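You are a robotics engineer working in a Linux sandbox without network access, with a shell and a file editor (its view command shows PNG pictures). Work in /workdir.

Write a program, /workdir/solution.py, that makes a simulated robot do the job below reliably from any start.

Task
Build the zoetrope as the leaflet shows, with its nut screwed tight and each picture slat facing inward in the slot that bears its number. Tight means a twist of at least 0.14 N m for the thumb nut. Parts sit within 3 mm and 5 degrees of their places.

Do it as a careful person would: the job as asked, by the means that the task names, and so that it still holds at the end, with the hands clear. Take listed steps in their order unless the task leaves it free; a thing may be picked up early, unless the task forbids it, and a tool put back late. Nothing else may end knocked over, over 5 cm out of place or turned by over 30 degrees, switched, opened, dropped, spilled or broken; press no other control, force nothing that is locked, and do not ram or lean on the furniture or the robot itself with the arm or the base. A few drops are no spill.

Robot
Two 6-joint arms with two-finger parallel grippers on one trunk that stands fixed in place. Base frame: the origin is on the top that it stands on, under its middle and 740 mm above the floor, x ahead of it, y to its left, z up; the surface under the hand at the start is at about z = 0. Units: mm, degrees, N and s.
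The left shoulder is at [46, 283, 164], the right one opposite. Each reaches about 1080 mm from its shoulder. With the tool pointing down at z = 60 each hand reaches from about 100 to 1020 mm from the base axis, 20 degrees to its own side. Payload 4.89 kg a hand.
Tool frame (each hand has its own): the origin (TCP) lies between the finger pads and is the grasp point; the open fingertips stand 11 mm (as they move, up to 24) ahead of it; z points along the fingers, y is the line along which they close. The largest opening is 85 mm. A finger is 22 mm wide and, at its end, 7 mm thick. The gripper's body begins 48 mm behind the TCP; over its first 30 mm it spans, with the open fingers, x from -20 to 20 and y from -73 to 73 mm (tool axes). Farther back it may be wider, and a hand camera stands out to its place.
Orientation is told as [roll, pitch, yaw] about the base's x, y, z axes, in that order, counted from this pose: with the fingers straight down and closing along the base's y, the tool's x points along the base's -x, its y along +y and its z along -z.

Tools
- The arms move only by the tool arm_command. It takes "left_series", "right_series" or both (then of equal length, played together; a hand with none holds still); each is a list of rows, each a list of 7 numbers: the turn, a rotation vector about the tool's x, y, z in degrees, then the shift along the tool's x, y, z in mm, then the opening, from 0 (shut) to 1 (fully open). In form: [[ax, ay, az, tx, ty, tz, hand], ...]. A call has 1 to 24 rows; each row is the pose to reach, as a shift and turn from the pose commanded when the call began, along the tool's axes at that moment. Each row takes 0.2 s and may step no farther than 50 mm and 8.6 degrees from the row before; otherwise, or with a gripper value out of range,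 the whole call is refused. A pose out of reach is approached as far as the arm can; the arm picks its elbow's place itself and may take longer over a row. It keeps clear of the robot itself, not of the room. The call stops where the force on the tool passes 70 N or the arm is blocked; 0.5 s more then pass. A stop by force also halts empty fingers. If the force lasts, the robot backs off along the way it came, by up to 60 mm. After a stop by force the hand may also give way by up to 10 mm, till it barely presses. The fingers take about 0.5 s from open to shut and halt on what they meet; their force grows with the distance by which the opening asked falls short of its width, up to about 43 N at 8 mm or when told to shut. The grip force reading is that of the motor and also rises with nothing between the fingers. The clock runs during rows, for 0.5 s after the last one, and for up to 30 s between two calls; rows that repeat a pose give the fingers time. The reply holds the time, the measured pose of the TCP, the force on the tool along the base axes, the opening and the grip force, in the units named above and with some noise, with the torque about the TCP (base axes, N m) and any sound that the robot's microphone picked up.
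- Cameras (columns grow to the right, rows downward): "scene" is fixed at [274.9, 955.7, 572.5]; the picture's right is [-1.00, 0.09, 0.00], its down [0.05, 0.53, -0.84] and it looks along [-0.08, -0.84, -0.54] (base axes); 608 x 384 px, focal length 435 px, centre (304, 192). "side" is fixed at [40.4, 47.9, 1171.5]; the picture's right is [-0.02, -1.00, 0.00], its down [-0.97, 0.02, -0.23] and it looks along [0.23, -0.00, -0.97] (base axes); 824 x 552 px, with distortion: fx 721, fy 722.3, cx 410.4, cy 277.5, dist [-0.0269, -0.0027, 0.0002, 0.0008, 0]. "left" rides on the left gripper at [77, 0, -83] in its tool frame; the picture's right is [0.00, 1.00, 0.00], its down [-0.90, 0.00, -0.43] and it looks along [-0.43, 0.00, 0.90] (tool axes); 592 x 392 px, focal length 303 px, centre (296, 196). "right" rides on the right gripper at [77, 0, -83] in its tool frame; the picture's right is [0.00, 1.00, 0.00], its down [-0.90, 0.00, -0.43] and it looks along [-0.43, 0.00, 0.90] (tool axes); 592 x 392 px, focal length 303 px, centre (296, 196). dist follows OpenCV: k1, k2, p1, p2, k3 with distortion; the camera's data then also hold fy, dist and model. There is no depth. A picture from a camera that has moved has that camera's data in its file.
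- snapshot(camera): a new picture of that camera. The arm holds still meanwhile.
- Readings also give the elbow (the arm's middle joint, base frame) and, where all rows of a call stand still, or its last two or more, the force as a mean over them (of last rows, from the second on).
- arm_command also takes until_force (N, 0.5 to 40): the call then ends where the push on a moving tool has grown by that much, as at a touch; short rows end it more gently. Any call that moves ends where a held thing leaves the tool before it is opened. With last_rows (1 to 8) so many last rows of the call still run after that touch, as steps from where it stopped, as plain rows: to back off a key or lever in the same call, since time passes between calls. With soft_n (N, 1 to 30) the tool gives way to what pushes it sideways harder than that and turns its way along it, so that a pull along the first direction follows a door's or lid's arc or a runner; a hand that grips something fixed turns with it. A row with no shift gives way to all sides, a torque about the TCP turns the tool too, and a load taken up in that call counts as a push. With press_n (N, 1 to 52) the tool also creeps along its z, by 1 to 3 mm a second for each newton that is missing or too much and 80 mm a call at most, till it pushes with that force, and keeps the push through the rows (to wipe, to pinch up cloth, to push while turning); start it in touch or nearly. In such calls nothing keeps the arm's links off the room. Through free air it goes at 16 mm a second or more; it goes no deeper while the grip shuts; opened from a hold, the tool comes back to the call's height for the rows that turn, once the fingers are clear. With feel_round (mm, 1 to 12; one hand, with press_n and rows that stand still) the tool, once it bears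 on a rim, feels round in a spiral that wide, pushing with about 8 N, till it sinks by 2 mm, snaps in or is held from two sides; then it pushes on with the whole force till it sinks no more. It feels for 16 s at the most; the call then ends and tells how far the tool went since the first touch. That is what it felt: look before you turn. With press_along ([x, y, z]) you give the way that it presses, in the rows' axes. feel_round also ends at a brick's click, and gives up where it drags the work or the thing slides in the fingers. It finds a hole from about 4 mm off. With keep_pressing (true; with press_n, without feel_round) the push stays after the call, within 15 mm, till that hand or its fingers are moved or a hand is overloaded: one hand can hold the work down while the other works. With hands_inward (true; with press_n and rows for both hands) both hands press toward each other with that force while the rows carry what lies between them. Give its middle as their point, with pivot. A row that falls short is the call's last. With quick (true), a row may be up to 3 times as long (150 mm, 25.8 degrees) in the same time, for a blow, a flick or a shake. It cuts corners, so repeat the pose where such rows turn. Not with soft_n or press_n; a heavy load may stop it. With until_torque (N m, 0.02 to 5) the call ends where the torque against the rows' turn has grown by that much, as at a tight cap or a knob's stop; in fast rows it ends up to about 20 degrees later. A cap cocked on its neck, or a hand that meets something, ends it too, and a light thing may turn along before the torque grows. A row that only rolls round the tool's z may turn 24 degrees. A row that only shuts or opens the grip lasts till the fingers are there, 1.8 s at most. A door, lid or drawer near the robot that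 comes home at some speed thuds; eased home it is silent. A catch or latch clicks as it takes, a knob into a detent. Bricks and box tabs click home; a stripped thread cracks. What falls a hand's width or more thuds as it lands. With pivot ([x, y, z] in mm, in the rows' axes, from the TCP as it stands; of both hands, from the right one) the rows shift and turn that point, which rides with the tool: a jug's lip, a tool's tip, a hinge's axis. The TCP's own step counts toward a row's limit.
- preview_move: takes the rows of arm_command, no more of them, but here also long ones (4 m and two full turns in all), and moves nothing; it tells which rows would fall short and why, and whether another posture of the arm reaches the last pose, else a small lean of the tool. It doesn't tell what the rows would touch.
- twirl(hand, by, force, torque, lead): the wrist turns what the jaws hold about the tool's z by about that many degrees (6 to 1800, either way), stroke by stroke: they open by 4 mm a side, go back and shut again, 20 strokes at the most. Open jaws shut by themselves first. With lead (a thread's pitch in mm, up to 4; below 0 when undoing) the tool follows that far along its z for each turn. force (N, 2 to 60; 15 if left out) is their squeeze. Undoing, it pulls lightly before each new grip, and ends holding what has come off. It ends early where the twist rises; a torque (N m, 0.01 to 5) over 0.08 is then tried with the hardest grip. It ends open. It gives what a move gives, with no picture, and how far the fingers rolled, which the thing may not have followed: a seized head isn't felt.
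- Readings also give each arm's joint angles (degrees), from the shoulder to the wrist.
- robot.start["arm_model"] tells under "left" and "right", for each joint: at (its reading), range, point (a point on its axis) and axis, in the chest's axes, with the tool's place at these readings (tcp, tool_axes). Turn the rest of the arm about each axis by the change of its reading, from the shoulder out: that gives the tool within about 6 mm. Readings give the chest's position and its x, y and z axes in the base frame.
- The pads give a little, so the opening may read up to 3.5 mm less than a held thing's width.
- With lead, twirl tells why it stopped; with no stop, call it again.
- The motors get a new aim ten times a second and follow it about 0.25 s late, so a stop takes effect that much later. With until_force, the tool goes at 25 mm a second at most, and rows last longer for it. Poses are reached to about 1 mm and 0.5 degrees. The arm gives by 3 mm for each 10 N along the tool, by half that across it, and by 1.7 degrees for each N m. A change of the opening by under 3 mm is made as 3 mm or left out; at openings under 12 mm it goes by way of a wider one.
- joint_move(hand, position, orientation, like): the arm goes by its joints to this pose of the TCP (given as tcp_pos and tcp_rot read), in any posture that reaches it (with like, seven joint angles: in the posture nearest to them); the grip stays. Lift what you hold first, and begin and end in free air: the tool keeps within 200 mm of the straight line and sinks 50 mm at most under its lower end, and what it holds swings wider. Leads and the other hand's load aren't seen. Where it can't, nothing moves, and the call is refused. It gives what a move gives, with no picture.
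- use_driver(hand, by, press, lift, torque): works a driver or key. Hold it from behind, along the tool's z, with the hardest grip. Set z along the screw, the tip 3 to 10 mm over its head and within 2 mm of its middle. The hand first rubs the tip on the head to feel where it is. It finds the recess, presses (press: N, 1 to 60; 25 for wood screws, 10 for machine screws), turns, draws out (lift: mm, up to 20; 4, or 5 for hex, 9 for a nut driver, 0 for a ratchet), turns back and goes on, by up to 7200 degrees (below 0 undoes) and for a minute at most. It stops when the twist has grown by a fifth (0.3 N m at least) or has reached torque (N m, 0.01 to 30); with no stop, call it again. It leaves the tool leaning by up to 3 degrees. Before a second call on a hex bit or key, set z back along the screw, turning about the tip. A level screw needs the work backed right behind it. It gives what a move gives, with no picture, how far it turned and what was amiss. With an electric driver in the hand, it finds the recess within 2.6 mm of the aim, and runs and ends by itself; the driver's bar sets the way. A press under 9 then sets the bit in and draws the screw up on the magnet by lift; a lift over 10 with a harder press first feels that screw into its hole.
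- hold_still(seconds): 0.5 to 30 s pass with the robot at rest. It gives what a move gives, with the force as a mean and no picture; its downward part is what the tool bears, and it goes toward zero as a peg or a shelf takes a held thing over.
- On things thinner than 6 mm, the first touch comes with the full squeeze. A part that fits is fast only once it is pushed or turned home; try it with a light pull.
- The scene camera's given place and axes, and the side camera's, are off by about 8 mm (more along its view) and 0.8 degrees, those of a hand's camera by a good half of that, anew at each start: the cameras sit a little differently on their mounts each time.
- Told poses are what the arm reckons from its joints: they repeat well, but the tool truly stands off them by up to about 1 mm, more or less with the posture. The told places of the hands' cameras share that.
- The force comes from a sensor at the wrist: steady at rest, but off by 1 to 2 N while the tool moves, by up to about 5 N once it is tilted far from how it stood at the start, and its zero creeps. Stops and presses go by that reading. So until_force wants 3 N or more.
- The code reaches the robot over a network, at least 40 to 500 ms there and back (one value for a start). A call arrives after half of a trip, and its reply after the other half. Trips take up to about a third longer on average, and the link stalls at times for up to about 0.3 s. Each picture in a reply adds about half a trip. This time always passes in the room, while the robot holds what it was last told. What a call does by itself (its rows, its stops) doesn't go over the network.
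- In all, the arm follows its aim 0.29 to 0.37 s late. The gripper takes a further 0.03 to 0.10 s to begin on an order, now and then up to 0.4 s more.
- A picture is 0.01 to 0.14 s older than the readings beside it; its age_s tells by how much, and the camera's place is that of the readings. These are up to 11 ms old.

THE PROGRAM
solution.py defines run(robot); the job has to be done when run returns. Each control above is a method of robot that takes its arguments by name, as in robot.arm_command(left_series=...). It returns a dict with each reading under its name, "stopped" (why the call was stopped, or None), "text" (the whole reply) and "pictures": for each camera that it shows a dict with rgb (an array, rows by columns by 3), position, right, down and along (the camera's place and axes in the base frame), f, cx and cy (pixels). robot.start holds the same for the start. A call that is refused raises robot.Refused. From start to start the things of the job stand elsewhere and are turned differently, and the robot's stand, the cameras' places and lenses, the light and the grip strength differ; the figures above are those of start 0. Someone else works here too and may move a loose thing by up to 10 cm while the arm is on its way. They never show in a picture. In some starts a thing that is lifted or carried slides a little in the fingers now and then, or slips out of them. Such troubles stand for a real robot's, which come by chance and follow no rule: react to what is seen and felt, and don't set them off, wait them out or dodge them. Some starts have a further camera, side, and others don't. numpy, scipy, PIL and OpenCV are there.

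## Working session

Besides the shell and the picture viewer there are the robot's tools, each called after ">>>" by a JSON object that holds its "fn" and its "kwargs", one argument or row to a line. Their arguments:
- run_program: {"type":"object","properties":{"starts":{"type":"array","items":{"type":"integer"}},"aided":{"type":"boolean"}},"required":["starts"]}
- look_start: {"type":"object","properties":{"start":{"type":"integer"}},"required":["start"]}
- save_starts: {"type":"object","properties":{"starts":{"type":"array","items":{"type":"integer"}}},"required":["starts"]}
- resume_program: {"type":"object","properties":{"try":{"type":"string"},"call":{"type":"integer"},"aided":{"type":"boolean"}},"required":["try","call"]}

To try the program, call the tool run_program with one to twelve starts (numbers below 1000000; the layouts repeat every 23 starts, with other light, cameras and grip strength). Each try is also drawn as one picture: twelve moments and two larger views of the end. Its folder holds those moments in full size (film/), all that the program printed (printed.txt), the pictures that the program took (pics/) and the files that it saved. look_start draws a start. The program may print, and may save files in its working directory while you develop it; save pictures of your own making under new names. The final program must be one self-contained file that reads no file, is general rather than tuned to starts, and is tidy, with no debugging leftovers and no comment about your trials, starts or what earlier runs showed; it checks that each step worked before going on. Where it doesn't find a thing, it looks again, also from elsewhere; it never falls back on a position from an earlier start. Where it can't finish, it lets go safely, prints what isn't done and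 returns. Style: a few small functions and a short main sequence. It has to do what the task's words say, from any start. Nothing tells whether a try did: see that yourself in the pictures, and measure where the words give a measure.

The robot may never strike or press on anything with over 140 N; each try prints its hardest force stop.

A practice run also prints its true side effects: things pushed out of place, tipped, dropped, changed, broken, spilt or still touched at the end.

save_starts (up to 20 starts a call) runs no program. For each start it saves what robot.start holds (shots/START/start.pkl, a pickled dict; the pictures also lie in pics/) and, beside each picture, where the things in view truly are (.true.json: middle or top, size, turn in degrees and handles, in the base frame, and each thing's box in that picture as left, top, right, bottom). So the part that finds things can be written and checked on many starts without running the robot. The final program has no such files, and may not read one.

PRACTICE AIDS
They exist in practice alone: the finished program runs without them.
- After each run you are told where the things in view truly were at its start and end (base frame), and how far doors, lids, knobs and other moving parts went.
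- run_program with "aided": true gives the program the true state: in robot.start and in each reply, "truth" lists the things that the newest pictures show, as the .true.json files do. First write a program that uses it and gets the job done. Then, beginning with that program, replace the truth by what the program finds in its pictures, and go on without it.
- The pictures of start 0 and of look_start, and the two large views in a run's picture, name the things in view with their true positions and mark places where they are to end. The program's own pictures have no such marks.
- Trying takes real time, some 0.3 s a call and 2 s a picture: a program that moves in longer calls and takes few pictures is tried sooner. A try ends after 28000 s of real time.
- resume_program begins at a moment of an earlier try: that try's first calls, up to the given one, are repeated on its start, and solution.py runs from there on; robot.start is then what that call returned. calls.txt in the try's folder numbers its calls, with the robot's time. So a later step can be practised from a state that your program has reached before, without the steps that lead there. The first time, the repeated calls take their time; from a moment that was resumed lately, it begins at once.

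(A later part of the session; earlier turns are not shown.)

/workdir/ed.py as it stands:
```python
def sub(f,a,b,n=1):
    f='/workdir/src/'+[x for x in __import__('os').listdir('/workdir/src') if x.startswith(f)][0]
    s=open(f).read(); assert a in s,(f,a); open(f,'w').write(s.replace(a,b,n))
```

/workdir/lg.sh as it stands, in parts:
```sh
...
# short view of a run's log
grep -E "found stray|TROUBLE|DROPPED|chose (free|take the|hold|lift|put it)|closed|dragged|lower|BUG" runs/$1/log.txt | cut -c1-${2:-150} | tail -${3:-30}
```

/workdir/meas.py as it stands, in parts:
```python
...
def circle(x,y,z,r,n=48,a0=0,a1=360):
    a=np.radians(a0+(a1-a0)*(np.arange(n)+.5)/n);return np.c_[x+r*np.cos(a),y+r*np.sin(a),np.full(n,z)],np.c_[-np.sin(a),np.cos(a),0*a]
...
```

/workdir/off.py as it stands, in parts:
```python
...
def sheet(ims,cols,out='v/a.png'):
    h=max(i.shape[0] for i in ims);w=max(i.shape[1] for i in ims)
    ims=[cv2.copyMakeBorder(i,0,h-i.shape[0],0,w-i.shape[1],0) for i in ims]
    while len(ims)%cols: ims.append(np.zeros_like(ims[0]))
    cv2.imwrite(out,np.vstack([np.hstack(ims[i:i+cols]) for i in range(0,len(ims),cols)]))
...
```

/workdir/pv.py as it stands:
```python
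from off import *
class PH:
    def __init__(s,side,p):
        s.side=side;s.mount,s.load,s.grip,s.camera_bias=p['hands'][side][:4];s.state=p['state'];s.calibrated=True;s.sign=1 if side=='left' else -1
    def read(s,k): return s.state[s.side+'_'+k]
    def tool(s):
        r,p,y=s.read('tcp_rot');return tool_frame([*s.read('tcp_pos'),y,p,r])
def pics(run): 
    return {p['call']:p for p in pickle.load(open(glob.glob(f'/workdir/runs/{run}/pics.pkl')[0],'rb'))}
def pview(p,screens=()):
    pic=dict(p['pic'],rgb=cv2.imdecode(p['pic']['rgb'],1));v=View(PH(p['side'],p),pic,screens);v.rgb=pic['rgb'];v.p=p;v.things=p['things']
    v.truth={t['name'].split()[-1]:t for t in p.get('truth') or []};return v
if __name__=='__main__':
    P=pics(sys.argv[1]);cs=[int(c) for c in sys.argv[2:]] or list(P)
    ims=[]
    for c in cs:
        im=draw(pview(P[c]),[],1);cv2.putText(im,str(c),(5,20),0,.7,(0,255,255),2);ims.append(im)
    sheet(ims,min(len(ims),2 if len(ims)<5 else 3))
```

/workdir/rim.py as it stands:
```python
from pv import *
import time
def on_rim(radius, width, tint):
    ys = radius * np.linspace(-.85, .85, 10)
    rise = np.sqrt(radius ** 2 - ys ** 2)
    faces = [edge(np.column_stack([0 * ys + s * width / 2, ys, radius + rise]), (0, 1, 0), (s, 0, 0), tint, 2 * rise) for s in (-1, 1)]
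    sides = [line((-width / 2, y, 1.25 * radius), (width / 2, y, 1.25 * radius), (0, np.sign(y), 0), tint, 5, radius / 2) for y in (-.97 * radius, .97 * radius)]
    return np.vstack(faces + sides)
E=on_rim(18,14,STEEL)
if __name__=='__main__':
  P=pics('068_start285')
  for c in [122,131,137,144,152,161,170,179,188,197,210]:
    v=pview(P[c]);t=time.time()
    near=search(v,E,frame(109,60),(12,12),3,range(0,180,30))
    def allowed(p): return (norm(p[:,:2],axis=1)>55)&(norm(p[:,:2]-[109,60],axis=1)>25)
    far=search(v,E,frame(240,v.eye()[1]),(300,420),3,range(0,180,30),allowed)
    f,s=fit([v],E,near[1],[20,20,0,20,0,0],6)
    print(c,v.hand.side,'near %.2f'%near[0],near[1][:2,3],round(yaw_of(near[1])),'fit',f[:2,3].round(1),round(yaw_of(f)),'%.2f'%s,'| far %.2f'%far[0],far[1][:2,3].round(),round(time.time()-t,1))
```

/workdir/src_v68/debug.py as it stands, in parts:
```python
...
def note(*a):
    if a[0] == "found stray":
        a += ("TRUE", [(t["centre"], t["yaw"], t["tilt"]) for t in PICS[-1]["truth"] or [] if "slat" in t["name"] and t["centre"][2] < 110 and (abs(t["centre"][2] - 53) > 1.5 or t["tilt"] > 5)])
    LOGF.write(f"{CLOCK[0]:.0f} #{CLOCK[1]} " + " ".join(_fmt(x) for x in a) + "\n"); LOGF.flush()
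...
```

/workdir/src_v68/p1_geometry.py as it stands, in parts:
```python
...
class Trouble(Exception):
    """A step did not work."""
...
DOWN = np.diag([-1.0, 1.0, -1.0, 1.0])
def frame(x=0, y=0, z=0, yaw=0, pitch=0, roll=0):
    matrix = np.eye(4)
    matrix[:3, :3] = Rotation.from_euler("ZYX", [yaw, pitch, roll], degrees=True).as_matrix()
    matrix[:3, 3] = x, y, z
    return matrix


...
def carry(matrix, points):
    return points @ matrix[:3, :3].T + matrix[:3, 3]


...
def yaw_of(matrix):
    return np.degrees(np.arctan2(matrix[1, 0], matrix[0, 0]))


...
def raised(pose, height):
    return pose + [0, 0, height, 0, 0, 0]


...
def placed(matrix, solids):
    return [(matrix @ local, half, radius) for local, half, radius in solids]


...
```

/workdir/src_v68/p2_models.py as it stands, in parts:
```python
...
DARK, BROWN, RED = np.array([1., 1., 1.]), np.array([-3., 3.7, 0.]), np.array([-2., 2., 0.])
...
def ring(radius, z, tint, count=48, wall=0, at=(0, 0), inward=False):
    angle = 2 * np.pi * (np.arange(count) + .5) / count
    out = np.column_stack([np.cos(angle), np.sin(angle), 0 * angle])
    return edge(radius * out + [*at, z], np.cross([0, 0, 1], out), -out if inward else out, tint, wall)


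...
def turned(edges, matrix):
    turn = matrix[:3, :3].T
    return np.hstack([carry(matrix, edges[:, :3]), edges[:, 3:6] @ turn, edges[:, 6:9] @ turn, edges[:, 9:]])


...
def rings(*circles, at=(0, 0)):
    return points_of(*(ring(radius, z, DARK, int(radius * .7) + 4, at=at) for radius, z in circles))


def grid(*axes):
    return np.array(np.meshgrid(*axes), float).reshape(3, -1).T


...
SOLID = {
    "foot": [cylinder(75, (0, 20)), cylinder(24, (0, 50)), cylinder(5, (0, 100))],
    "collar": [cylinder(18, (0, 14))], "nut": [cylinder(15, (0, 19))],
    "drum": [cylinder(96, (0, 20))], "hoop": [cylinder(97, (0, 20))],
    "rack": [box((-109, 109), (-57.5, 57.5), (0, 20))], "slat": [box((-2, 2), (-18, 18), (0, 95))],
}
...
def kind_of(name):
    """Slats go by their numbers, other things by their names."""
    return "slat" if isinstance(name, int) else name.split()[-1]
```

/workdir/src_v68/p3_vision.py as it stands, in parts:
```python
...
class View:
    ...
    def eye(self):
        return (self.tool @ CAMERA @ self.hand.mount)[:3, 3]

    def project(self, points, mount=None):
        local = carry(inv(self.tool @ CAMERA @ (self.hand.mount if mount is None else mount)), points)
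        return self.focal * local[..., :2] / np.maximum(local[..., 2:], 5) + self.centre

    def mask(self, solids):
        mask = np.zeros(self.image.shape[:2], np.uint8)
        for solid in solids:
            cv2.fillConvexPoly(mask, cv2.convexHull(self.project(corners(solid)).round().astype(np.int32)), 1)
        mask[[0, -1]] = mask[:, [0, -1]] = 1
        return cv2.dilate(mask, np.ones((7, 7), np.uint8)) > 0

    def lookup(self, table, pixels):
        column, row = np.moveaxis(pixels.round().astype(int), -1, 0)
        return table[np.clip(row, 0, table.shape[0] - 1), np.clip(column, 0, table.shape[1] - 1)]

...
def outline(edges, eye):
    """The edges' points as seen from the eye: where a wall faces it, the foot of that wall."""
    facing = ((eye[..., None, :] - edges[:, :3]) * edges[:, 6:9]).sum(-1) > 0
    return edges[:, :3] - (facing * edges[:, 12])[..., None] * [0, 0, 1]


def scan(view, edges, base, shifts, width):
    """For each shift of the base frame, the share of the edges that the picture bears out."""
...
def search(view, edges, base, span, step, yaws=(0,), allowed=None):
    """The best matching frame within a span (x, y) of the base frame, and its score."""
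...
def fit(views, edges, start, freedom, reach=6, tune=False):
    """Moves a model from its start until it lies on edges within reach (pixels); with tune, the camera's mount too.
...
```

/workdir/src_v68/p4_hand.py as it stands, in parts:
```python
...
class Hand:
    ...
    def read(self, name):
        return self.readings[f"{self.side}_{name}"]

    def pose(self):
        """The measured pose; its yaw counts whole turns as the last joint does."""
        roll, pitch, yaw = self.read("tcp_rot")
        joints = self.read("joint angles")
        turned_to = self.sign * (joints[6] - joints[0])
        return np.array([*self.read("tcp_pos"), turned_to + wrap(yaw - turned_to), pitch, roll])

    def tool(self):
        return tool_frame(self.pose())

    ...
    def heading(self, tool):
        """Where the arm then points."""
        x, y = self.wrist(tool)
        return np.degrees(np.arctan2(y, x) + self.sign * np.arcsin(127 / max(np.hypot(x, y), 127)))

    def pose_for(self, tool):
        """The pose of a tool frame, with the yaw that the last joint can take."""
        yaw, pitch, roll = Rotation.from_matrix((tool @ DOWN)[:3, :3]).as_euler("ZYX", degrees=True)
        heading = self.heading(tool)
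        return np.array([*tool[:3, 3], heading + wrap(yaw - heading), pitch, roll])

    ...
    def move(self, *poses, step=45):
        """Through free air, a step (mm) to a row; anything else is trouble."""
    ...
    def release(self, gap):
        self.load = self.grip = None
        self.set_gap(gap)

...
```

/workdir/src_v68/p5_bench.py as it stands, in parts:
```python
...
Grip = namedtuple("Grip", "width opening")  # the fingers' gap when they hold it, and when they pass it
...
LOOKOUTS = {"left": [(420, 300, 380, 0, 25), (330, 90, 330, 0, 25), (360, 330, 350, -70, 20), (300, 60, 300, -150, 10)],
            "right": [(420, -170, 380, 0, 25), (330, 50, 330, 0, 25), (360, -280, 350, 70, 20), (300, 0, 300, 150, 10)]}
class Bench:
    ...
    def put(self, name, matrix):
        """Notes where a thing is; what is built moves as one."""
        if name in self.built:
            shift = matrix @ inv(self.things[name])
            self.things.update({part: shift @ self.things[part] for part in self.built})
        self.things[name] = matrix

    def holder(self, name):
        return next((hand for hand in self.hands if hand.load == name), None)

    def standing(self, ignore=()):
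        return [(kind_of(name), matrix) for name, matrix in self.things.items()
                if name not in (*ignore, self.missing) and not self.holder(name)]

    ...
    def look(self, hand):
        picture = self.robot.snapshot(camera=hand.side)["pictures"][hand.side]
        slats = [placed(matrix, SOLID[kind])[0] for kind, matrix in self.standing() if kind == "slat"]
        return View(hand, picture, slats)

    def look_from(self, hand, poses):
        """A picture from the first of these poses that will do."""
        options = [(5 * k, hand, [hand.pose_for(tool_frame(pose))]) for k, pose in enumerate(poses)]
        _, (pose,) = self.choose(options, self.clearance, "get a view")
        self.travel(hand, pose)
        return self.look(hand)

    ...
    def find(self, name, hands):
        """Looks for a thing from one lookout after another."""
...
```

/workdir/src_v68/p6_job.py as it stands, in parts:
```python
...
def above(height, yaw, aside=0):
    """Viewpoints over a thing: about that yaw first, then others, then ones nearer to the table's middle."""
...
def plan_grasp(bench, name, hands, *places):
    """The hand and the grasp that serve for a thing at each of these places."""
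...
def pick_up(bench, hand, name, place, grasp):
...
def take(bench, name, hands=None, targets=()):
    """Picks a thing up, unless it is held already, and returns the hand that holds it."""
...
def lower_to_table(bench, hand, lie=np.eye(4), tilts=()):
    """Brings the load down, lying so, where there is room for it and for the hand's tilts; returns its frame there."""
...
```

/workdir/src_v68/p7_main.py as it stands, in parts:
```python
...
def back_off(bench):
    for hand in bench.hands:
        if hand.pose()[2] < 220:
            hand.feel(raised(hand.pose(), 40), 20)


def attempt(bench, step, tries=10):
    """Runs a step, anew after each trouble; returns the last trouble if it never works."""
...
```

```bash
cd /workdir; export OMP_NUM_THREADS=1; cat > rim2.py <<'EOF'
from rim import *
def odd(v,things):
    w=copy(v)
    small=np.clip(v.image*46,0,255).astype(np.uint8)
    d=v.image-cv2.medianBlur(small,61)/46.
    o=np.clip(np.maximum(abs(d.mean(2))/.25,abs(d[...,0]-d[...,2])/.12),0,1).astype(np.float32)
    w.image=np.dstack([o]*3)
    w.hidden=v.hidden|v.mask([s for n,m in things.items() if n!='collar' for s in placed(m,SOLID[kind_of(n)])])
    return w
E=on_rim(18,14,-DARK/2)
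if __name__=='__main__':
  P=pics('068_start285');ims=[]
  for c in [122,131,137,144,152,161,170,197,210]:
    v0=pview(P[c]);v=odd(v0,v0.things);t=time.time()
    near=search(v,E,frame(109,60),(12,12),3,range(0,180,30))
    def allowed(p): return (norm(p[:,:2],axis=1)>70)&(norm(p[:,:2]-[109,60],axis=1)>25)&(p[:,0]<470)&(p[:,0]>40)&(abs(p[:,1])<330)
    far=search(v,E,frame(240,v.eye()[1]),(300,420),3,range(0,180,30),allowed)
    f,s=fit([v],E,near[1],[20,20,0,20,0,0],6)
    print(c,v.hand.side,'near %.2f'%near[0],near[1][:2,3],round(yaw_of(near[1])),'fit',f[:2,3].round(1),round(yaw_of(f)),'%.2f'%s,'| far %.2f'%far[0],far[1][:2,3].round(),round(time.time()-t,1))
    im=(v.image*255).astype(np.uint8);im[v.hidden]//=2;im[v.hidden,2]+=90
    for px in v.project(outline(turned(E,near[1]),v.eye())): cv2.circle(im,tuple(px.round().astype(int)),1,(0,255,0),-1)
    ims.append(im)
  sheet(ims,3)
EOF
python3 rim2.py
```

```text
122 left near 0.62 [109.  63.] 60 fit [108.8  60.7] 54 0.60 | far 0.58 [  66. -109.] 0.9
131 left near 0.59 [109.  60.] 60 fit [108.8  60.4] 54 0.57 | far 0.58 [159.  -2.] 0.9
137 left near 0.53 [121.  72.] 30 fit [118.8  69.7] 37 0.63 | far 0.76 [378. 217.] 0.7
144 right near 0.52 [121.  54.] 90 fit [120.1  53. ] 107 0.54 | far 0.81 [381. -93.] 0.9
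152 left near 0.52 [106.  69.] 150 fit [106.1  68.7] 141 0.57 | far 0.57 [462. 170.] 1.0
161 right near 0.68 [109.  69.] 120 fit [108.8  68. ] 123 0.60 | far 0.59 [ 366. -312.] 1.0
170 left near 0.50 [115.  72.] 60 fit [115.1  71.1] 50 0.70 | far 0.63 [375. 219.] 0.6
197 right near 0.55 [121.  60.] 0 fit [120.2  60.2] 4 0.57 | far 0.66 [375. 199.] 1.0
210 left near 0.59 [109.  60.] 60 fit [108.8  60.6] 53 0.62 | far 0.62 [159.  -2.] 0.9
```

View /workdir/v/a.png

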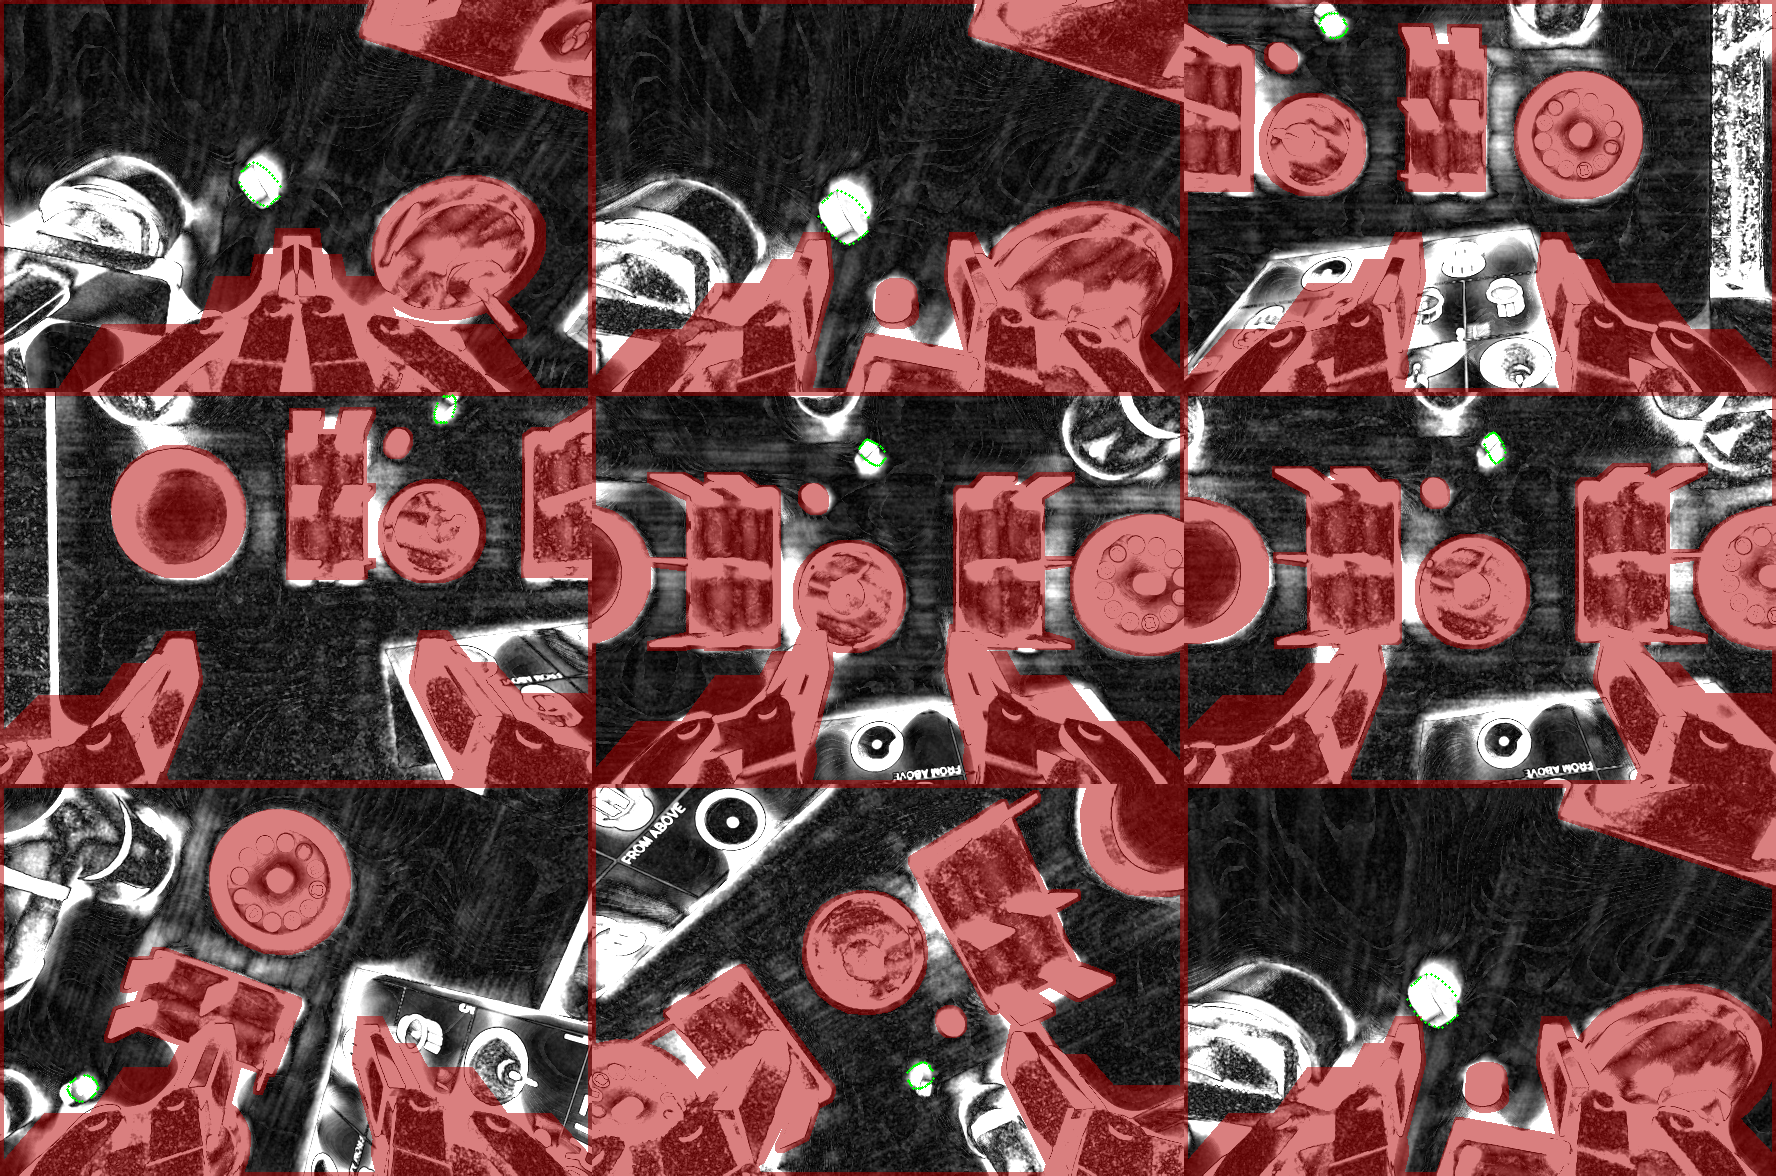

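```bash
cd /workdir; export OMP_NUM_THREADS=1; cat > rim3.py <<'EOF'
from pv import *
import time
def against_table(view, solids):
    view = copy(view)
    view.hidden = view.hidden | view.mask(solids)
    bare = np.where(view.hidden[..., None], np.median(view.image[~view.hidden], 0), view.image)
    step = view.image - cv2.medianBlur((45 * bare).astype(np.uint8), 61) / 45
    view.image = np.clip(np.maximum(step.mean(2) / .25, abs(step[..., 0] - step[..., 2]) / .15), 0, 1)[..., None]
    return view
def see_lump(views, radius, places):
    edges = ring(radius, radius, [-1, 0, 0], 12)
    return sum(scan(view, edges, np.eye(4), places, .65 * radius) for view in views)
if __name__=='__main__':
  P=pics('068_start285');ims=[];V={}
  for c in [122,131,137,144,152,161,170,179,188,197]:
    v0=pview(P[c]);v=V[c]=against_table(v0,[s for n,m in v0.things.items() if n not in('collar',) for s in placed(m,SOLID[kind_of(n)])])
    v.image=v.image*[1,0,0]
    im=(v.image[...,[0,0,0]]*255).astype(np.uint8);im[v.hidden]//=2;im[v.hidden,2]+=90;ims.append(im)
  places=grid(range(-60,600,3),range(-500,600,3),[0])
  for cs in ([137,144,152,161,170,179,188,197],[122,131]):
    t=time.time();s=see_lump([V[c] for c in cs],18,places)
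    for k in range(5):
      b=s.argmax();print(places[b],s[b].round(2),time.time()-t);s[norm(places-places[b],axis=1)<30]=0
  sheet(ims[:9],3)
EOF
python3 rim3.py
```

```text
[480. 106.   0.] 4.73 1.7182459831237793
[480.  76.   0.] 3.97 1.7193512916564941
[99. 64.  0.] 3.76 1.7200334072113037
[468. 184.   0.] 2.92 1.7205474376678467
[447. 370.   0.] 2.91 1.7210004329681396
[99. 64.  0.] 1.73 0.3922736644744873
[-12.  28.   0.] 0.97 0.3931467533111572
[-51. -26.   0.] 0.9 0.3937504291534424
[  3. -74.   0.] 0.85 0.39424562454223633
[  39. -119.    0.] 0.84 0.39470434188842773
```

View /workdir/v/a.png

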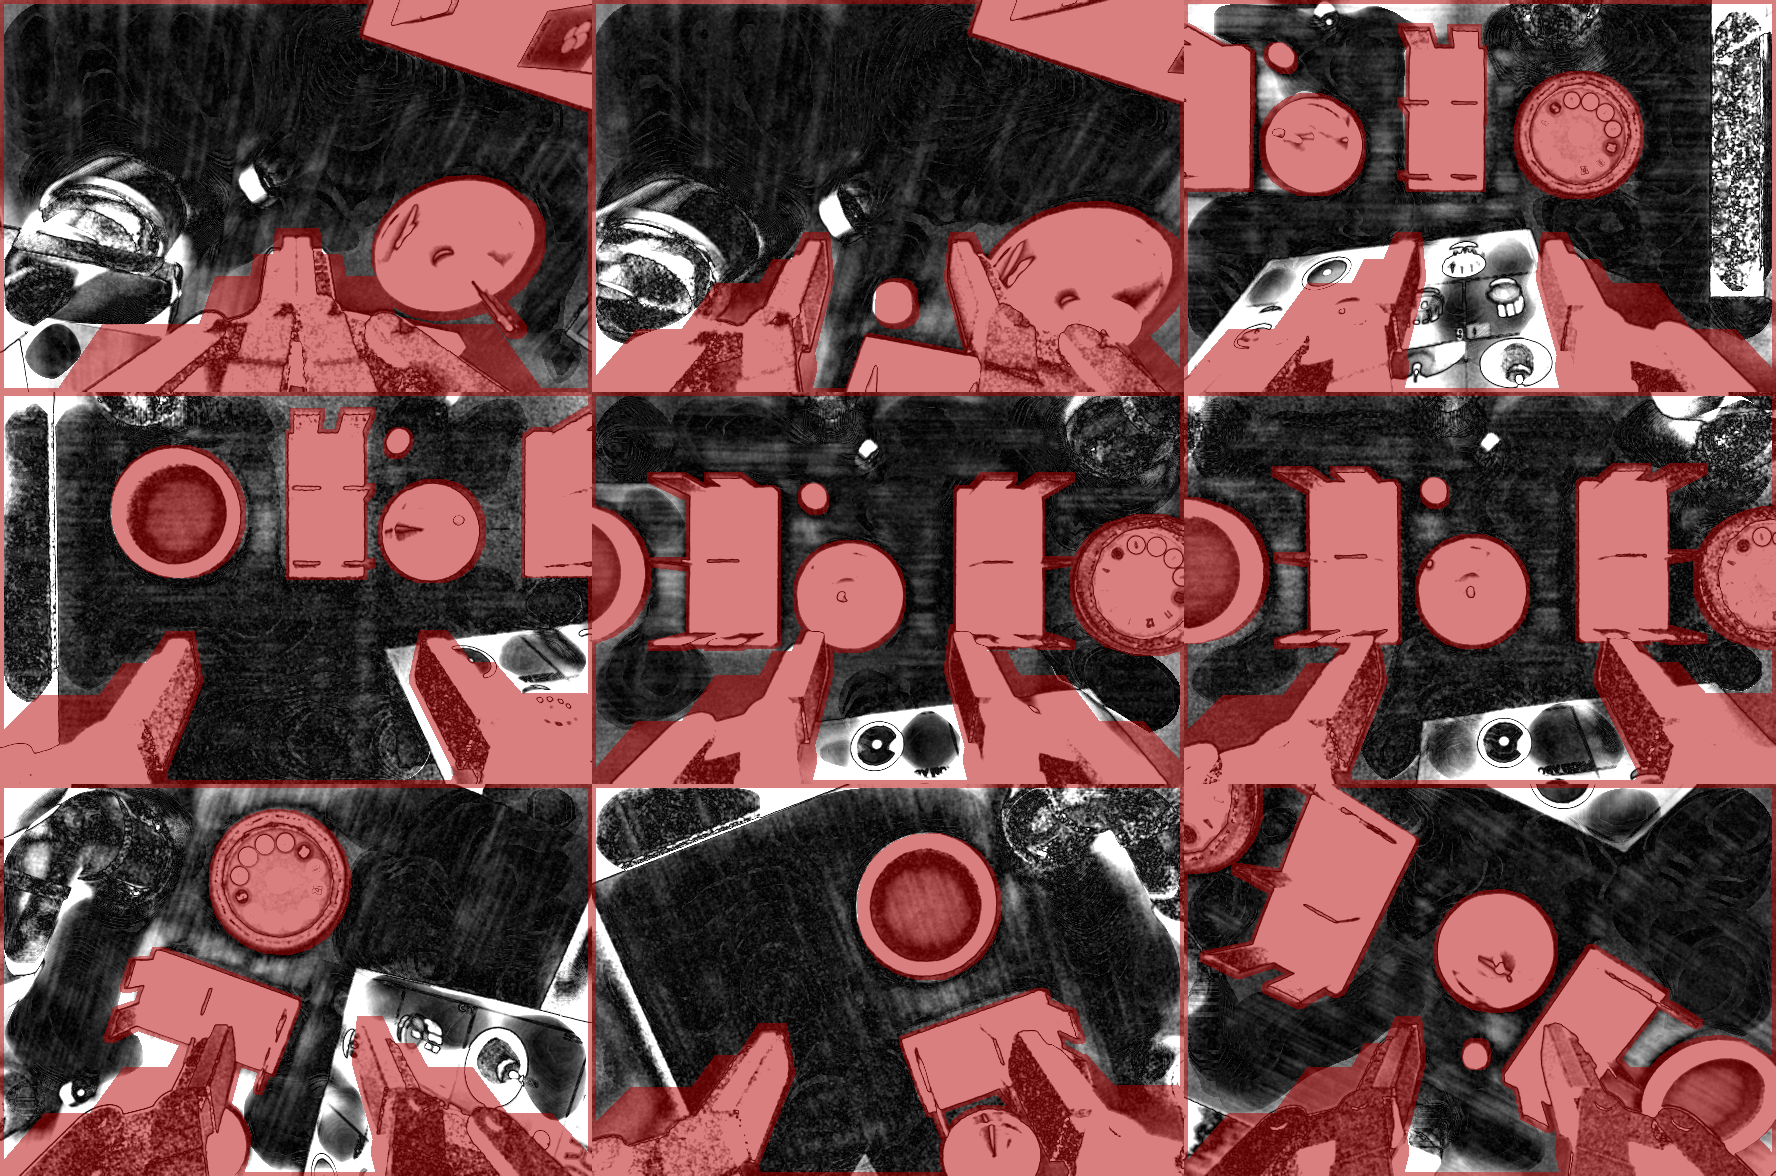

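```bash
cd /workdir; for f in $(grep -l "slipped out" runs/0[3-6]*/log.txt); do if ! grep -q -i "sabot\|DROP" $f; then grep -B6 "TROUBLE Trouble('the .* slipped out" $f | grep -v "head pan\|pic closed" | cut -c1-110 | awk -v f=$f '/lifted/{l=$1} /chose|lower|measure|feel/{c=$3" "$4" "$5} /left the tool/{r=$0} /slipped/{print f, $5, "dt", $1-l, "|", c, "|", substr(r,index(r,"stopped"),20); l=0;c="";r=""}'; fi; done 2>/dev/null | awk '{print}' | sed 's/runs\///; s/\/log.txt//' | tail -60
```

```text
048_start144 slat dt 419 | feel left [0.37 | 
048_start145 hoop dt 2 | chose put the | stopped in row 8 (ri
048_start164 slat dt 4 |  | stopped in row 12 (l
048_start167 slat dt 563 |  | stopped in row 2 (le
048_start169 slat dt 448 |  | stopped in row 2 (ri
052_start190 stray dt 1248 |  | stopped in row 2 (ri
052_start190 stray dt 1338 | feel right [-0.24 | 
060_start234 nut dt 2 | feel right [-0.15 | stopped in row 7 (ri
064_start213 nut dt 169 | feel right [-0.28 | 
064_start214 slat dt 482 | feel right [-0.02 | stopped in row 2 (ri
064_start217 slat dt 736 | feel right [0.63 | stopped in row 2 (ri
064_start217 slat dt 4 | feel right [-0.05 | stopped in row 7 (ri
066_start254 nut dt 304 | chose get a | stopped in row 8 (ri
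066_start257 slat dt 448 | feel right [-0.79 | 
066_start257 slat dt 4 | feel right [-0.22 | stopped in row 6 (ri
068_start279 collar dt 1 | chose put the | stopped in row 2 (le
068_start279 slat dt 828 | feel right [0.03 | 
068_start280 slat dt 600 | feel right [0.25 | 
068_start280 slat dt 1013 | feel right [0.24 | 
068_start281 slat dt 587 | feel right [-0.58 | stopped in row 2 (ri
068_start285 collar dt 3 | chose put the | stopped in row 2 (le
068_start286 slat dt 599 | feel right [0.16 | 
```

```bash
cd /workdir; cat resume.py; cat exp4.py | head -40; cat drops.py; cat build.py; cat ed.py
```

```text
# python3 resume.py RUN SNAPSHOT_CALL experiment.py : solution.py that restores the bench as it was at that snapshot
import sys,pickle,glob,base64,subprocess
P={p['call']:p for p in pickle.load(open(glob.glob(f'/workdir/runs/{sys.argv[1]}/pics.pkl')[0],'rb'))}
p=P[int(sys.argv[2])]
st=dict(things={k:v.tolist() for k,v in p['things'].items()},built=p['built'],call=p['call'],
        hands={s:[x.tolist() if hasattr(x,'tolist') else x for x in h] for s,h in p['hands'].items()})
open('/tmp/res.py','w').write('''
STATE = %r
def restore(robot):
    o = robot.hold_still(seconds=.5)
    robot.start = dict(o, pictures={s: dict(position=np.zeros(3)) for s in ("left", "right")})
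    b = Bench(robot); b.things.update({k: np.array(v) for k, v in STATE["things"].items()}); b.built = STATE["built"]
    for h in b.hands:
        m, h.load, g, bias = STATE["hands"][h.side][:4]
        h.mount, h.grip, h.calibrated = np.array(m), None if g is None else np.array(g), True
        h.gap = 0 if h.load else h.read("finger_gap")
    return b
def _run(robot): experiment(restore(robot), robot)
''' % st)
subprocess.run(['python3','build.py','/tmp/res.py',sys.argv[3]])
def experiment(bench, robot):
    hand = bench.right
    print(hand.read("ft_force"), holds_fast(hand), hand.pose().round(1), hand.read("ft_force"))
    hand.load = None; bench.put("nut", hand.tool() @ hand.grip); bench.built.append("nut")
    print(attempt(bench, mount_nut, 2))

# development only: lets some slats go just above the rack, to practise the recovery
RNG = []; DROPPED = set()
_pick_up = pick_up
def pick_up(bench, hand, name, place, grasp):
    if not RNG: RNG.append(np.random.default_rng(int(abs(bench.things["foot"][:2, 3]).sum() * 1000)))
    rng = RNG[0]
    if kind_of(name) != "slat" or name in DROPPED or rng.random() > .3:
        DROPPED.add(name)
        return _pick_up(bench, hand, name, place, grasp)
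    DROPPED.add(name)
    reach_for(bench, hand, name, hand.pose_for(bench.things[name] @ grasp))
    close_on(hand, name, bench.things[name], grasp)
    hand.move(raised(hand.pose(), 18))
    off = frame(rng.uniform(-4, 4), rng.uniform(-6, 6), rng.uniform(0, 12), rng.uniform(-4, 4), rng.uniform(-5, 5), rng.uniform(-6, 6))
    hand.move(hand.pose_for(bench.things[name] @ frame(z=18) @ off @ grasp))
    hand.load = None; hand.gap = 30
    hand.move(raised(hand.pose(), 5), raised(hand.pose(), 45), step=12)
    bench.slips[name] = hand.tool(); hand.set_gap(30)
    o = hand.readings
    note("DROPPED", name, off, bench.things[name][:2, 3], [(t["centre"], t["yaw"], t["tilt"]) for t in o.get("truth", []) if "slat" in t["name"] and norm(t["centre"][:2] - bench.things[name][:2, 3]) < 150 and t["centre"][2] < 110 and (abs(t["centre"][2] - 53) > 1.5 or t["tilt"] > 5)])
    raise Trouble("let go")
STEPS[:] = STEPS[:-2]
import sys,glob,ast
src=''.join(open(f).read() for f in sorted(glob.glob('/workdir/src/p[0-9]_*.py')))
if 'final' in sys.argv:
    drop=set()
    for n in ast.walk(ast.parse(src)):
        if isinstance(n,ast.Expr) and isinstance(n.value,ast.Call) and getattr(n.value.func,'id','')=='note': drop|=set(range(n.lineno,n.end_lineno+1))
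    src=''.join(l for i,l in enumerate(src.splitlines(True),1) if i not in drop)
else:
    src+=open('/workdir/src/debug.py').read()
    for f in sys.argv[1:]: src+=open(f).read()
compile(src,'solution.py','exec');open('/workdir/solution.py','w').write(src);print(len(src.splitlines()),'lines')
def sub(f,a,b,n=1):
    f='/workdir/src/'+[x for x in __import__('os').listdir('/workdir/src') if x.startswith(f)][0]
    s=open(f).read(); assert a in s,(f,a); open(f,'w').write(s.replace(a,b,n))
```

```bash
cd /workdir; export OMP_NUM_THREADS=1; cat > e1.py <<'EOF'
from ed import sub
sub('p3','''def see_tipped(''','''def see_lump(views, solids, radius, places):
    """At which place the pictures show a lump of that size on the bare table, and in about how many of them."""
    scores = 0
    for view in views:
        hidden = view.hidden | view.mask(solids)
        bare = np.where(hidden[..., None], np.median(view.image[~hidden], 0), view.image)
        step = view.image - cv2.medianBlur((45 * bare).astype(np.uint8), 61) / 45
        odd = np.clip(np.maximum(abs(step.mean(2)) / .3, abs(step[..., 0] - step[..., 2]) / .15), 0, 1) * ~hidden
        inner, outer = (view.lookup(odd, view.project(places[:, None] + rings((k * radius, radius)))).mean(1)
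                        for k in (.55, 1.6))
        scores = scores + inner - 1.5 * outer
    return frame(*places[scores.argmax()]), scores.max()


def see_tipped(''')
sub('p4','''        return abs(self.read("finger_gap") - GRIPS[kind_of(name)].width) < 2.5
''','''        return GRIPS[kind_of(name)].least < self.read("finger_gap") < GRIPS[kind_of(name)].most
''')
sub('p5','''Grip = namedtuple("Grip", "width opening")  # the fingers' gap when they hold it, and when they pass it
GRIPS = {"collar": Grip(35, 52), "nut": Grip(29.5, 44), "drum": Grip(27.5, 48), "hoop": Grip(16.5, 40),
         "slat": Grip(4, 20), "stray": Grip(35.5, 47)}
''','''Grip = namedtuple("Grip", "least most opening")  # the fingers' gap when they hold it, and when they pass it
GRIPS = {"collar": Grip(11.5, 40, 52), "nut": Grip(11.5, 36, 44), "drum": Grip(25, 30, 48), "hoop": Grip(14, 19, 40),
         "slat": Grip(1.5, 6.5, 20), "stray": Grip(33, 38, 47)}
''')
sub('p6','''    play = (hand.read("finger_gap") - GRIPS["slat"].width) / 2
''','''    play = hand.read("finger_gap") / 2 - 2
''')
sub('p6','''        hand = bench.left if place[1, 3] > bench.things["drum"][1, 3] else bench.right
        over = frame(max(place[0, 3], 200), np.clip(place[1, 3], -340, 340))
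        views = [bench.look_from(hand, above(230, hand.heading(over @ DOWN) + turn)(over)) for turn in (-110, 0, 110)]
''','''        views = look_round(bench, place, 230)
''')
sub('p6','''def calibrate(''','''def look_round(bench, place, height):
    """Three pictures of a place, from all round it."""
    hand = bench.left if place[1, 3] > bench.things["foot"][1, 3] else bench.right
    over = frame(max(place[0, 3], 200), np.clip(place[1, 3], -340, 340))
    return [bench.look_from(hand, above(height, hand.heading(over @ DOWN) + turn)(over)) for turn in (-110, 0, 110)]


def calibrate(''')
sub('p6','''# ---------------------------------------------------------------- a slat that has fallen over
''','''# ---------------------------------------------------------------- a collar or nut that has fallen

def find_lump(bench, name):
    """Where it is, however it lies: seen first from the lookouts, then from close by."""
    solids = [solid for kind, matrix in bench.standing([name]) for solid in placed(matrix, SOLID[kind])]
    radius = SOLID[name][0][2]
    views = [bench.look_from(hand, [np.r_[pose, 0]]) for hand in bench.hands for pose in LOOKOUTS[hand.side]]
    place, score = see_lump(views, solids, radius, grid(range(60, 481, 4), range(-340, 481, 4), [0]))
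    note("lump", place, score)
    near = carry(place, grid(range(-25, 26), range(-25, 26), [0]))
    place, score = see_lump(look_round(bench, place, 170), solids, radius, near)
    note("lump", place, score)
    if score < 1:
        raise Trouble(f"the {name} is nowhere to be seen")
    return place


def take_fallen(bench, name, hands):
    try:
        if not bench.holder(name):
            bench.find(name, hands)
        return take(bench, name, hands)
    except Trouble:
        place = find_lump(bench, name)
        hand, grasp = plan_grasp(bench, name, hands, place)
        return pick_up(bench, hand, name, place, grasp)


def lean_down(bench, hand):
    """Lets it go while it leans on the table: it then sinks flat, even if it stood on its rim."""
    name, by_faces = hand.load, hand.read("finger_gap") < 23
    axis = frame(z=SOLID[name][0][2], yaw=hand.pose()[3] - yaw_of(hand.tool() @ hand.grip))
    tilt = frame(roll=38) if by_faces else frame(pitch=-48 if hand.pose()[4] > 5 else 48)
    place = lower_to_table(bench, hand, frame(z=-1) @ axis @ tilt @ inv(axis))
    hand.move(raised(hand.pose(), 3 * by_faces))
    hand.release(hand.read("finger_gap") + 12)
    bench.put(name, frame(*place[:2, 3]))
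    hand.move(hand.pose_for(hand.tool() @ frame(z=-60)))


def take_flat(bench, name, hands):
    """Picks the collar or the nut up; after a fall it is first laid flat."""
    if name in bench.slips:
        lean_down(bench, take_fallen(bench, name, hands))
        del bench.slips[name]
    return take(bench, name, hands)


# ---------------------------------------------------------------- a slat that has fallen over
''')
sub('p6','''    hand = take(bench, "collar", [bench.left, bench.right])''','''    hand = take_flat(bench, "collar", bench.hands)''')
sub('p6','''    if "nut" in bench.slips:
        bench.find("nut", [bench.right, bench.left])
    for _ in range(4):
        hand = take(bench, "nut", [hand for hand in (bench.right, bench.left) if not hand.load])
        fell = bench.slips.pop("nut", None) is not None  # then it may have lain aslant on something
        if hand is bench.left or abs(hand.grip[2, 2]) < .995 or fell:
''','''    for _ in range(4):
        hand = take_flat(bench, "nut", [hand for hand in (bench.right, bench.left) if not hand.load])
        if hand is bench.left or abs(hand.grip[2, 2]) < .995:
''')
EOF
python3 e1.py; cat > exp4.py <<'EOF'
def experiment(bench, robot):
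    bench.left.load = None; bench.slips["collar"] = bench.left.tool()
    back_off(bench)
    print(attempt(bench, mount_collar, 3))
    bench.look(bench.left)
EOF
python3 resume.py 068_start285 123 exp4.py; grep -n "\.width" src/*.py; cat src/debug.py | head -60
```

```text
1715 lines
src/p5_bench.py:51:            body, shoulder = hand.solids(pose, hand.width() if gap is None else gap)


# ---- development only
import pickle, traceback, time
LOGF = None; PICS = []; CLOCK = [0]; TRUTH = {}; STATES = {}
def _fmt(a):
    if isinstance(a, np.ndarray) and a.shape == (4, 4):
        return "<" + _fmt(np.r_[a[:3, 3], Rotation.from_matrix(a[:3, :3]).as_euler("ZYX", degrees=True)]) + ">"
    if isinstance(a, (np.ndarray, list, tuple)): return "[" + " ".join(_fmt(x) for x in a) + "]"
    if isinstance(a, (float, np.floating)): return f"{a:.2f}" if abs(a) < 10 else f"{a:.1f}"
    return str(a)
def note(*a):
    if a[0] == "found stray":
        a += ("TRUE", [(t["centre"], t["yaw"], t["tilt"]) for t in PICS[-1]["truth"] or [] if "slat" in t["name"] and t["centre"][2] < 110 and (abs(t["centre"][2] - 53) > 1.5 or t["tilt"] > 5)])
    LOGF.write(f"{CLOCK[0]:.0f} #{CLOCK[1]} " + " ".join(_fmt(x) for x in a) + "\n"); LOGF.flush()
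def _inhand(o, always):
    for h in BENCH[0].hands:
        if h.load and o.get("truth") and h.grip is not None:
            est = h.tool() @ h.grip; k = kind_of(h.load); mid = carry(est, np.array([0, 0, {"slat": 47.5, "drum": 13, "collar": 7, "hoop": 10, "nut": 8, "foot": 50, "stray": 2}[k]]))
            ts = [t for t in o["truth"] if k.replace("stray", "slat") in t["name"].split()]
            if ts:
                t = min(ts, key=lambda t: norm(t["centre"] - mid)); d = h.tool()[:3, :3].T @ (t["centre"] - mid)
                bad = norm(d) > 2 or (k != "stray" and abs(t["tilt"] - tilt_of(est)) > 1.6)
                if bad or always: note("truth-in-hand" + ("!!" if bad else ""), h.load, d, "tilt", t["tilt"], tilt_of(est), "at", h.pose()[:3], "gap", h.read("finger_gap"))
class Spy:
    def __init__(s, robot):
        s.robot = robot; s.start = robot.start; s.Refused = robot.Refused; s.state = dict(robot.start)
    def __getattr__(s, name):
        def call(**kw):
            o = getattr(s.robot, name)(**kw)
            CLOCK[1] += 1
            if "t" in o: CLOCK[0] = o["t"]
            if name == "snapshot":
                PICS.append(dict(call=CLOCK[1], side=kw["camera"], pic=o["pictures"][kw["camera"]], truth=o.get("truth"), tag="",
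                                 state={k: v for k, v in s.state.items() if k not in ("pictures", "truth", "arm_model")},
                                 things=dict(BENCH[0].things), built=list(BENCH[0].built), hands={h.side: (h.mount.copy(), h.load, None if h.grip is None else h.grip.copy(), np.zeros(3)) for h in BENCH[0].hands}))
                _inhand(o, True)
            elif name != "preview_move":
                s.state.update(o)
                if BENCH: BENCH[0].left.readings.update(o); _inhand(o, False)
                extra = [l for l in o["text"].split("\n") if l and not l.startswith(("left", "right", "chest", "t:")) and not (l.startswith("stopped") and "touch" in l)]
                if extra and not ("until_force" in kw and len(extra) == 1 and o["stopped"]): note("reply", name, extra)
            elif "every row" not in o["text"]: note("preview", o["text"][:200].replace("\n", " "))
            return o
        return call
BENCH = []
_init = Bench.__init__
def _spy_init(self, robot):
    _init(self, robot); BENCH[:] = [self]
Bench.__init__ = _spy_init
_run = run
def run(robot):
    global LOGF
    LOGF = open("log.txt", "w"); CLOCK[:] = [0, 0]; t = time.process_time()
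    try: _run(Spy(robot))
    except Exception: print(traceback.format_exc()[-900:])
    finally:
        note("END cpu", time.process_time() - t)
        for p in PICS: p["pic"] = dict(p["pic"], rgb=cv2.imencode(".png", p["pic"]["rgb"])[1])
        pickle.dump(PICS, open("pics.pkl", "wb"))
```

>>> {"fn": "resume_program", "kwargs": {
  "try": "068_start285",
  "call": 123
}}

```text
start 285: the program ran to its end; ended at 139 s after 34 calls; force stops 0; side effects: none; picture: runs/069_start285/film.png
truly, at the start (base frame, mm): zoetrope foot middle [306.0, 37.0, 50.0], turned -110.0 degrees; steel collar middle [132.0, 89.0, 7.0], turned -62.0 degrees; slotted drum middle [287.0, 459.0, 13.0], turned -110.0 degrees; picture slat middle [265.0, -96.0, 53.0], turned -90.0 degrees; picture slat middle [170.0, 216.0, 53.0], turned -90.0 degrees; picture slat middle [360.0, 216.0, 53.0], turned -90.0 degrees; picture slat middle [170.0, -96.0, 53.0], turned -90.0 degrees; picture slat middle [265.0, 216.0, 53.0], turned -90.0 degrees; picture slat middle [360.0, -96.0, 53.0], turned -90.0 degrees; picture slat middle [170.0, 280.0, 53.0], turned -90.0 degrees; picture slat middle [265.0, -160.0, 53.0], turned -90.0 degrees; picture slat middle [360.0, -160.0, 53.0], turned -90.0 degrees; picture slat middle [265.0, 280.0, 53.0], turned -90.0 degrees; picture slat middle [170.0, -160.0, 53.0], turned -90.0 degrees; picture slat middle [360.0, 280.0, 53.0], turned -90.0 degrees; red hoop middle [276.0, -360.0, 10.0], turned -113.0 degrees
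truly, at the end (base frame, mm): zoetrope foot middle [306.0, 37.0, 50.0], turned -110.0 degrees; steel collar middle [109.0, 60.0, 18.0], turned -42.0 degrees; slotted drum middle [287.0, 459.0, 13.0], turned -110.0 degrees; picture slat middle [265.0, -96.0, 53.0], turned -90.0 degrees; picture slat middle [170.0, 216.0, 53.0], turned -90.0 degrees; picture slat middle [360.0, 216.0, 53.0], turned -90.0 degrees; picture slat middle [170.0, -96.0, 53.0], turned -90.0 degrees; picture slat middle [265.0, 216.0, 53.0], turned -90.0 degrees; picture slat middle [360.0, -96.0, 53.0], turned -90.0 degrees; picture slat middle [170.0, 280.0, 53.0], turned -90.0 degrees; picture slat middle [265.0, -160.0, 53.0], turned -90.0 degrees; picture slat middle [360.0, -160.0, 53.0], turned -90.0 degrees; picture slat middle [265.0, 280.0, 53.0], turned -90.0 degrees; picture slat middle [170.0, -160.0, 53.0], turned -90.0 degrees; picture slat middle [360.0, 280.0, 53.0], turned -90.0 degrees; red hoop middle [276.0, -360.0, 10.0], turned -113.0 degrees
1.0023529411764707 is not a number from 0 to 1
```

```bash
cd /workdir; export OMP_NUM_THREADS=1; sed -i 's/h.gap = 0 if h.load else h.read("finger_gap")/h.gap = 0 if h.load else min(85, h.read("finger_gap"))/' resume.py; python3 resume.py 068_start285 123 exp4.py
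```

```text
1715 lines
```

>>> {"fn": "resume_program", "kwargs": {
  "try": "068_start285",
  "call": 123
}}

```text
start 285: the program ran to its end; ended at 378 s after 254 calls; force stops 0; side effects: none; picture: runs/070_start285/film.png
truly, at the start (base frame, mm): zoetrope foot middle [306.0, 37.0, 50.0], turned -110.0 degrees; steel collar middle [132.0, 89.0, 7.0], turned -62.0 degrees; slotted drum middle [287.0, 459.0, 13.0], turned -110.0 degrees; picture slat middle [265.0, -96.0, 53.0], turned -90.0 degrees; picture slat middle [170.0, 216.0, 53.0], turned -90.0 degrees; picture slat middle [360.0, 216.0, 53.0], turned -90.0 degrees; picture slat middle [170.0, -96.0, 53.0], turned -90.0 degrees; picture slat middle [265.0, 216.0, 53.0], turned -90.0 degrees; picture slat middle [360.0, -96.0, 53.0], turned -90.0 degrees; picture slat middle [170.0, 280.0, 53.0], turned -90.0 degrees; picture slat middle [265.0, -160.0, 53.0], turned -90.0 degrees; picture slat middle [360.0, -160.0, 53.0], turned -90.0 degrees; picture slat middle [265.0, 280.0, 53.0], turned -90.0 degrees; picture slat middle [170.0, -160.0, 53.0], turned -90.0 degrees; picture slat middle [360.0, 280.0, 53.0], turned -90.0 degrees; red hoop middle [276.0, -360.0, 10.0], turned -113.0 degrees
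truly, at the end (base frame, mm): zoetrope foot middle [306.0, 37.0, 50.0], turned -110.0 degrees; steel collar middle [306.0, 36.0, 57.0], turned -166.0 degrees; slotted drum middle [287.0, 459.0, 13.0], turned -110.0 degrees; picture slat middle [265.0, -96.0, 53.0], turned -90.0 degrees; picture slat middle [170.0, 216.0, 53.0], turned -90.0 degrees; picture slat middle [360.0, 216.0, 53.0], turned -90.0 degrees; picture slat middle [170.0, -96.0, 53.0], turned -90.0 degrees; picture slat middle [265.0, 216.0, 53.0], turned -90.0 degrees; picture slat middle [360.0, -96.0, 53.0], turned -90.0 degrees; picture slat middle [170.0, 280.0, 53.0], turned -90.0 degrees; picture slat middle [265.0, -160.0, 53.0], turned -90.0 degrees; picture slat middle [360.0, -160.0, 53.0], turned -90.0 degrees; picture slat middle [265.0, 280.0, 53.0], turned -90.0 degrees; picture slat middle [170.0, -160.0, 53.0], turned -90.0 degrees; picture slat middle [360.0, 280.0, 53.0], turned -90.0 degrees; red hoop middle [276.0, -360.0, 10.0], turned -113.0 degrees
None
```

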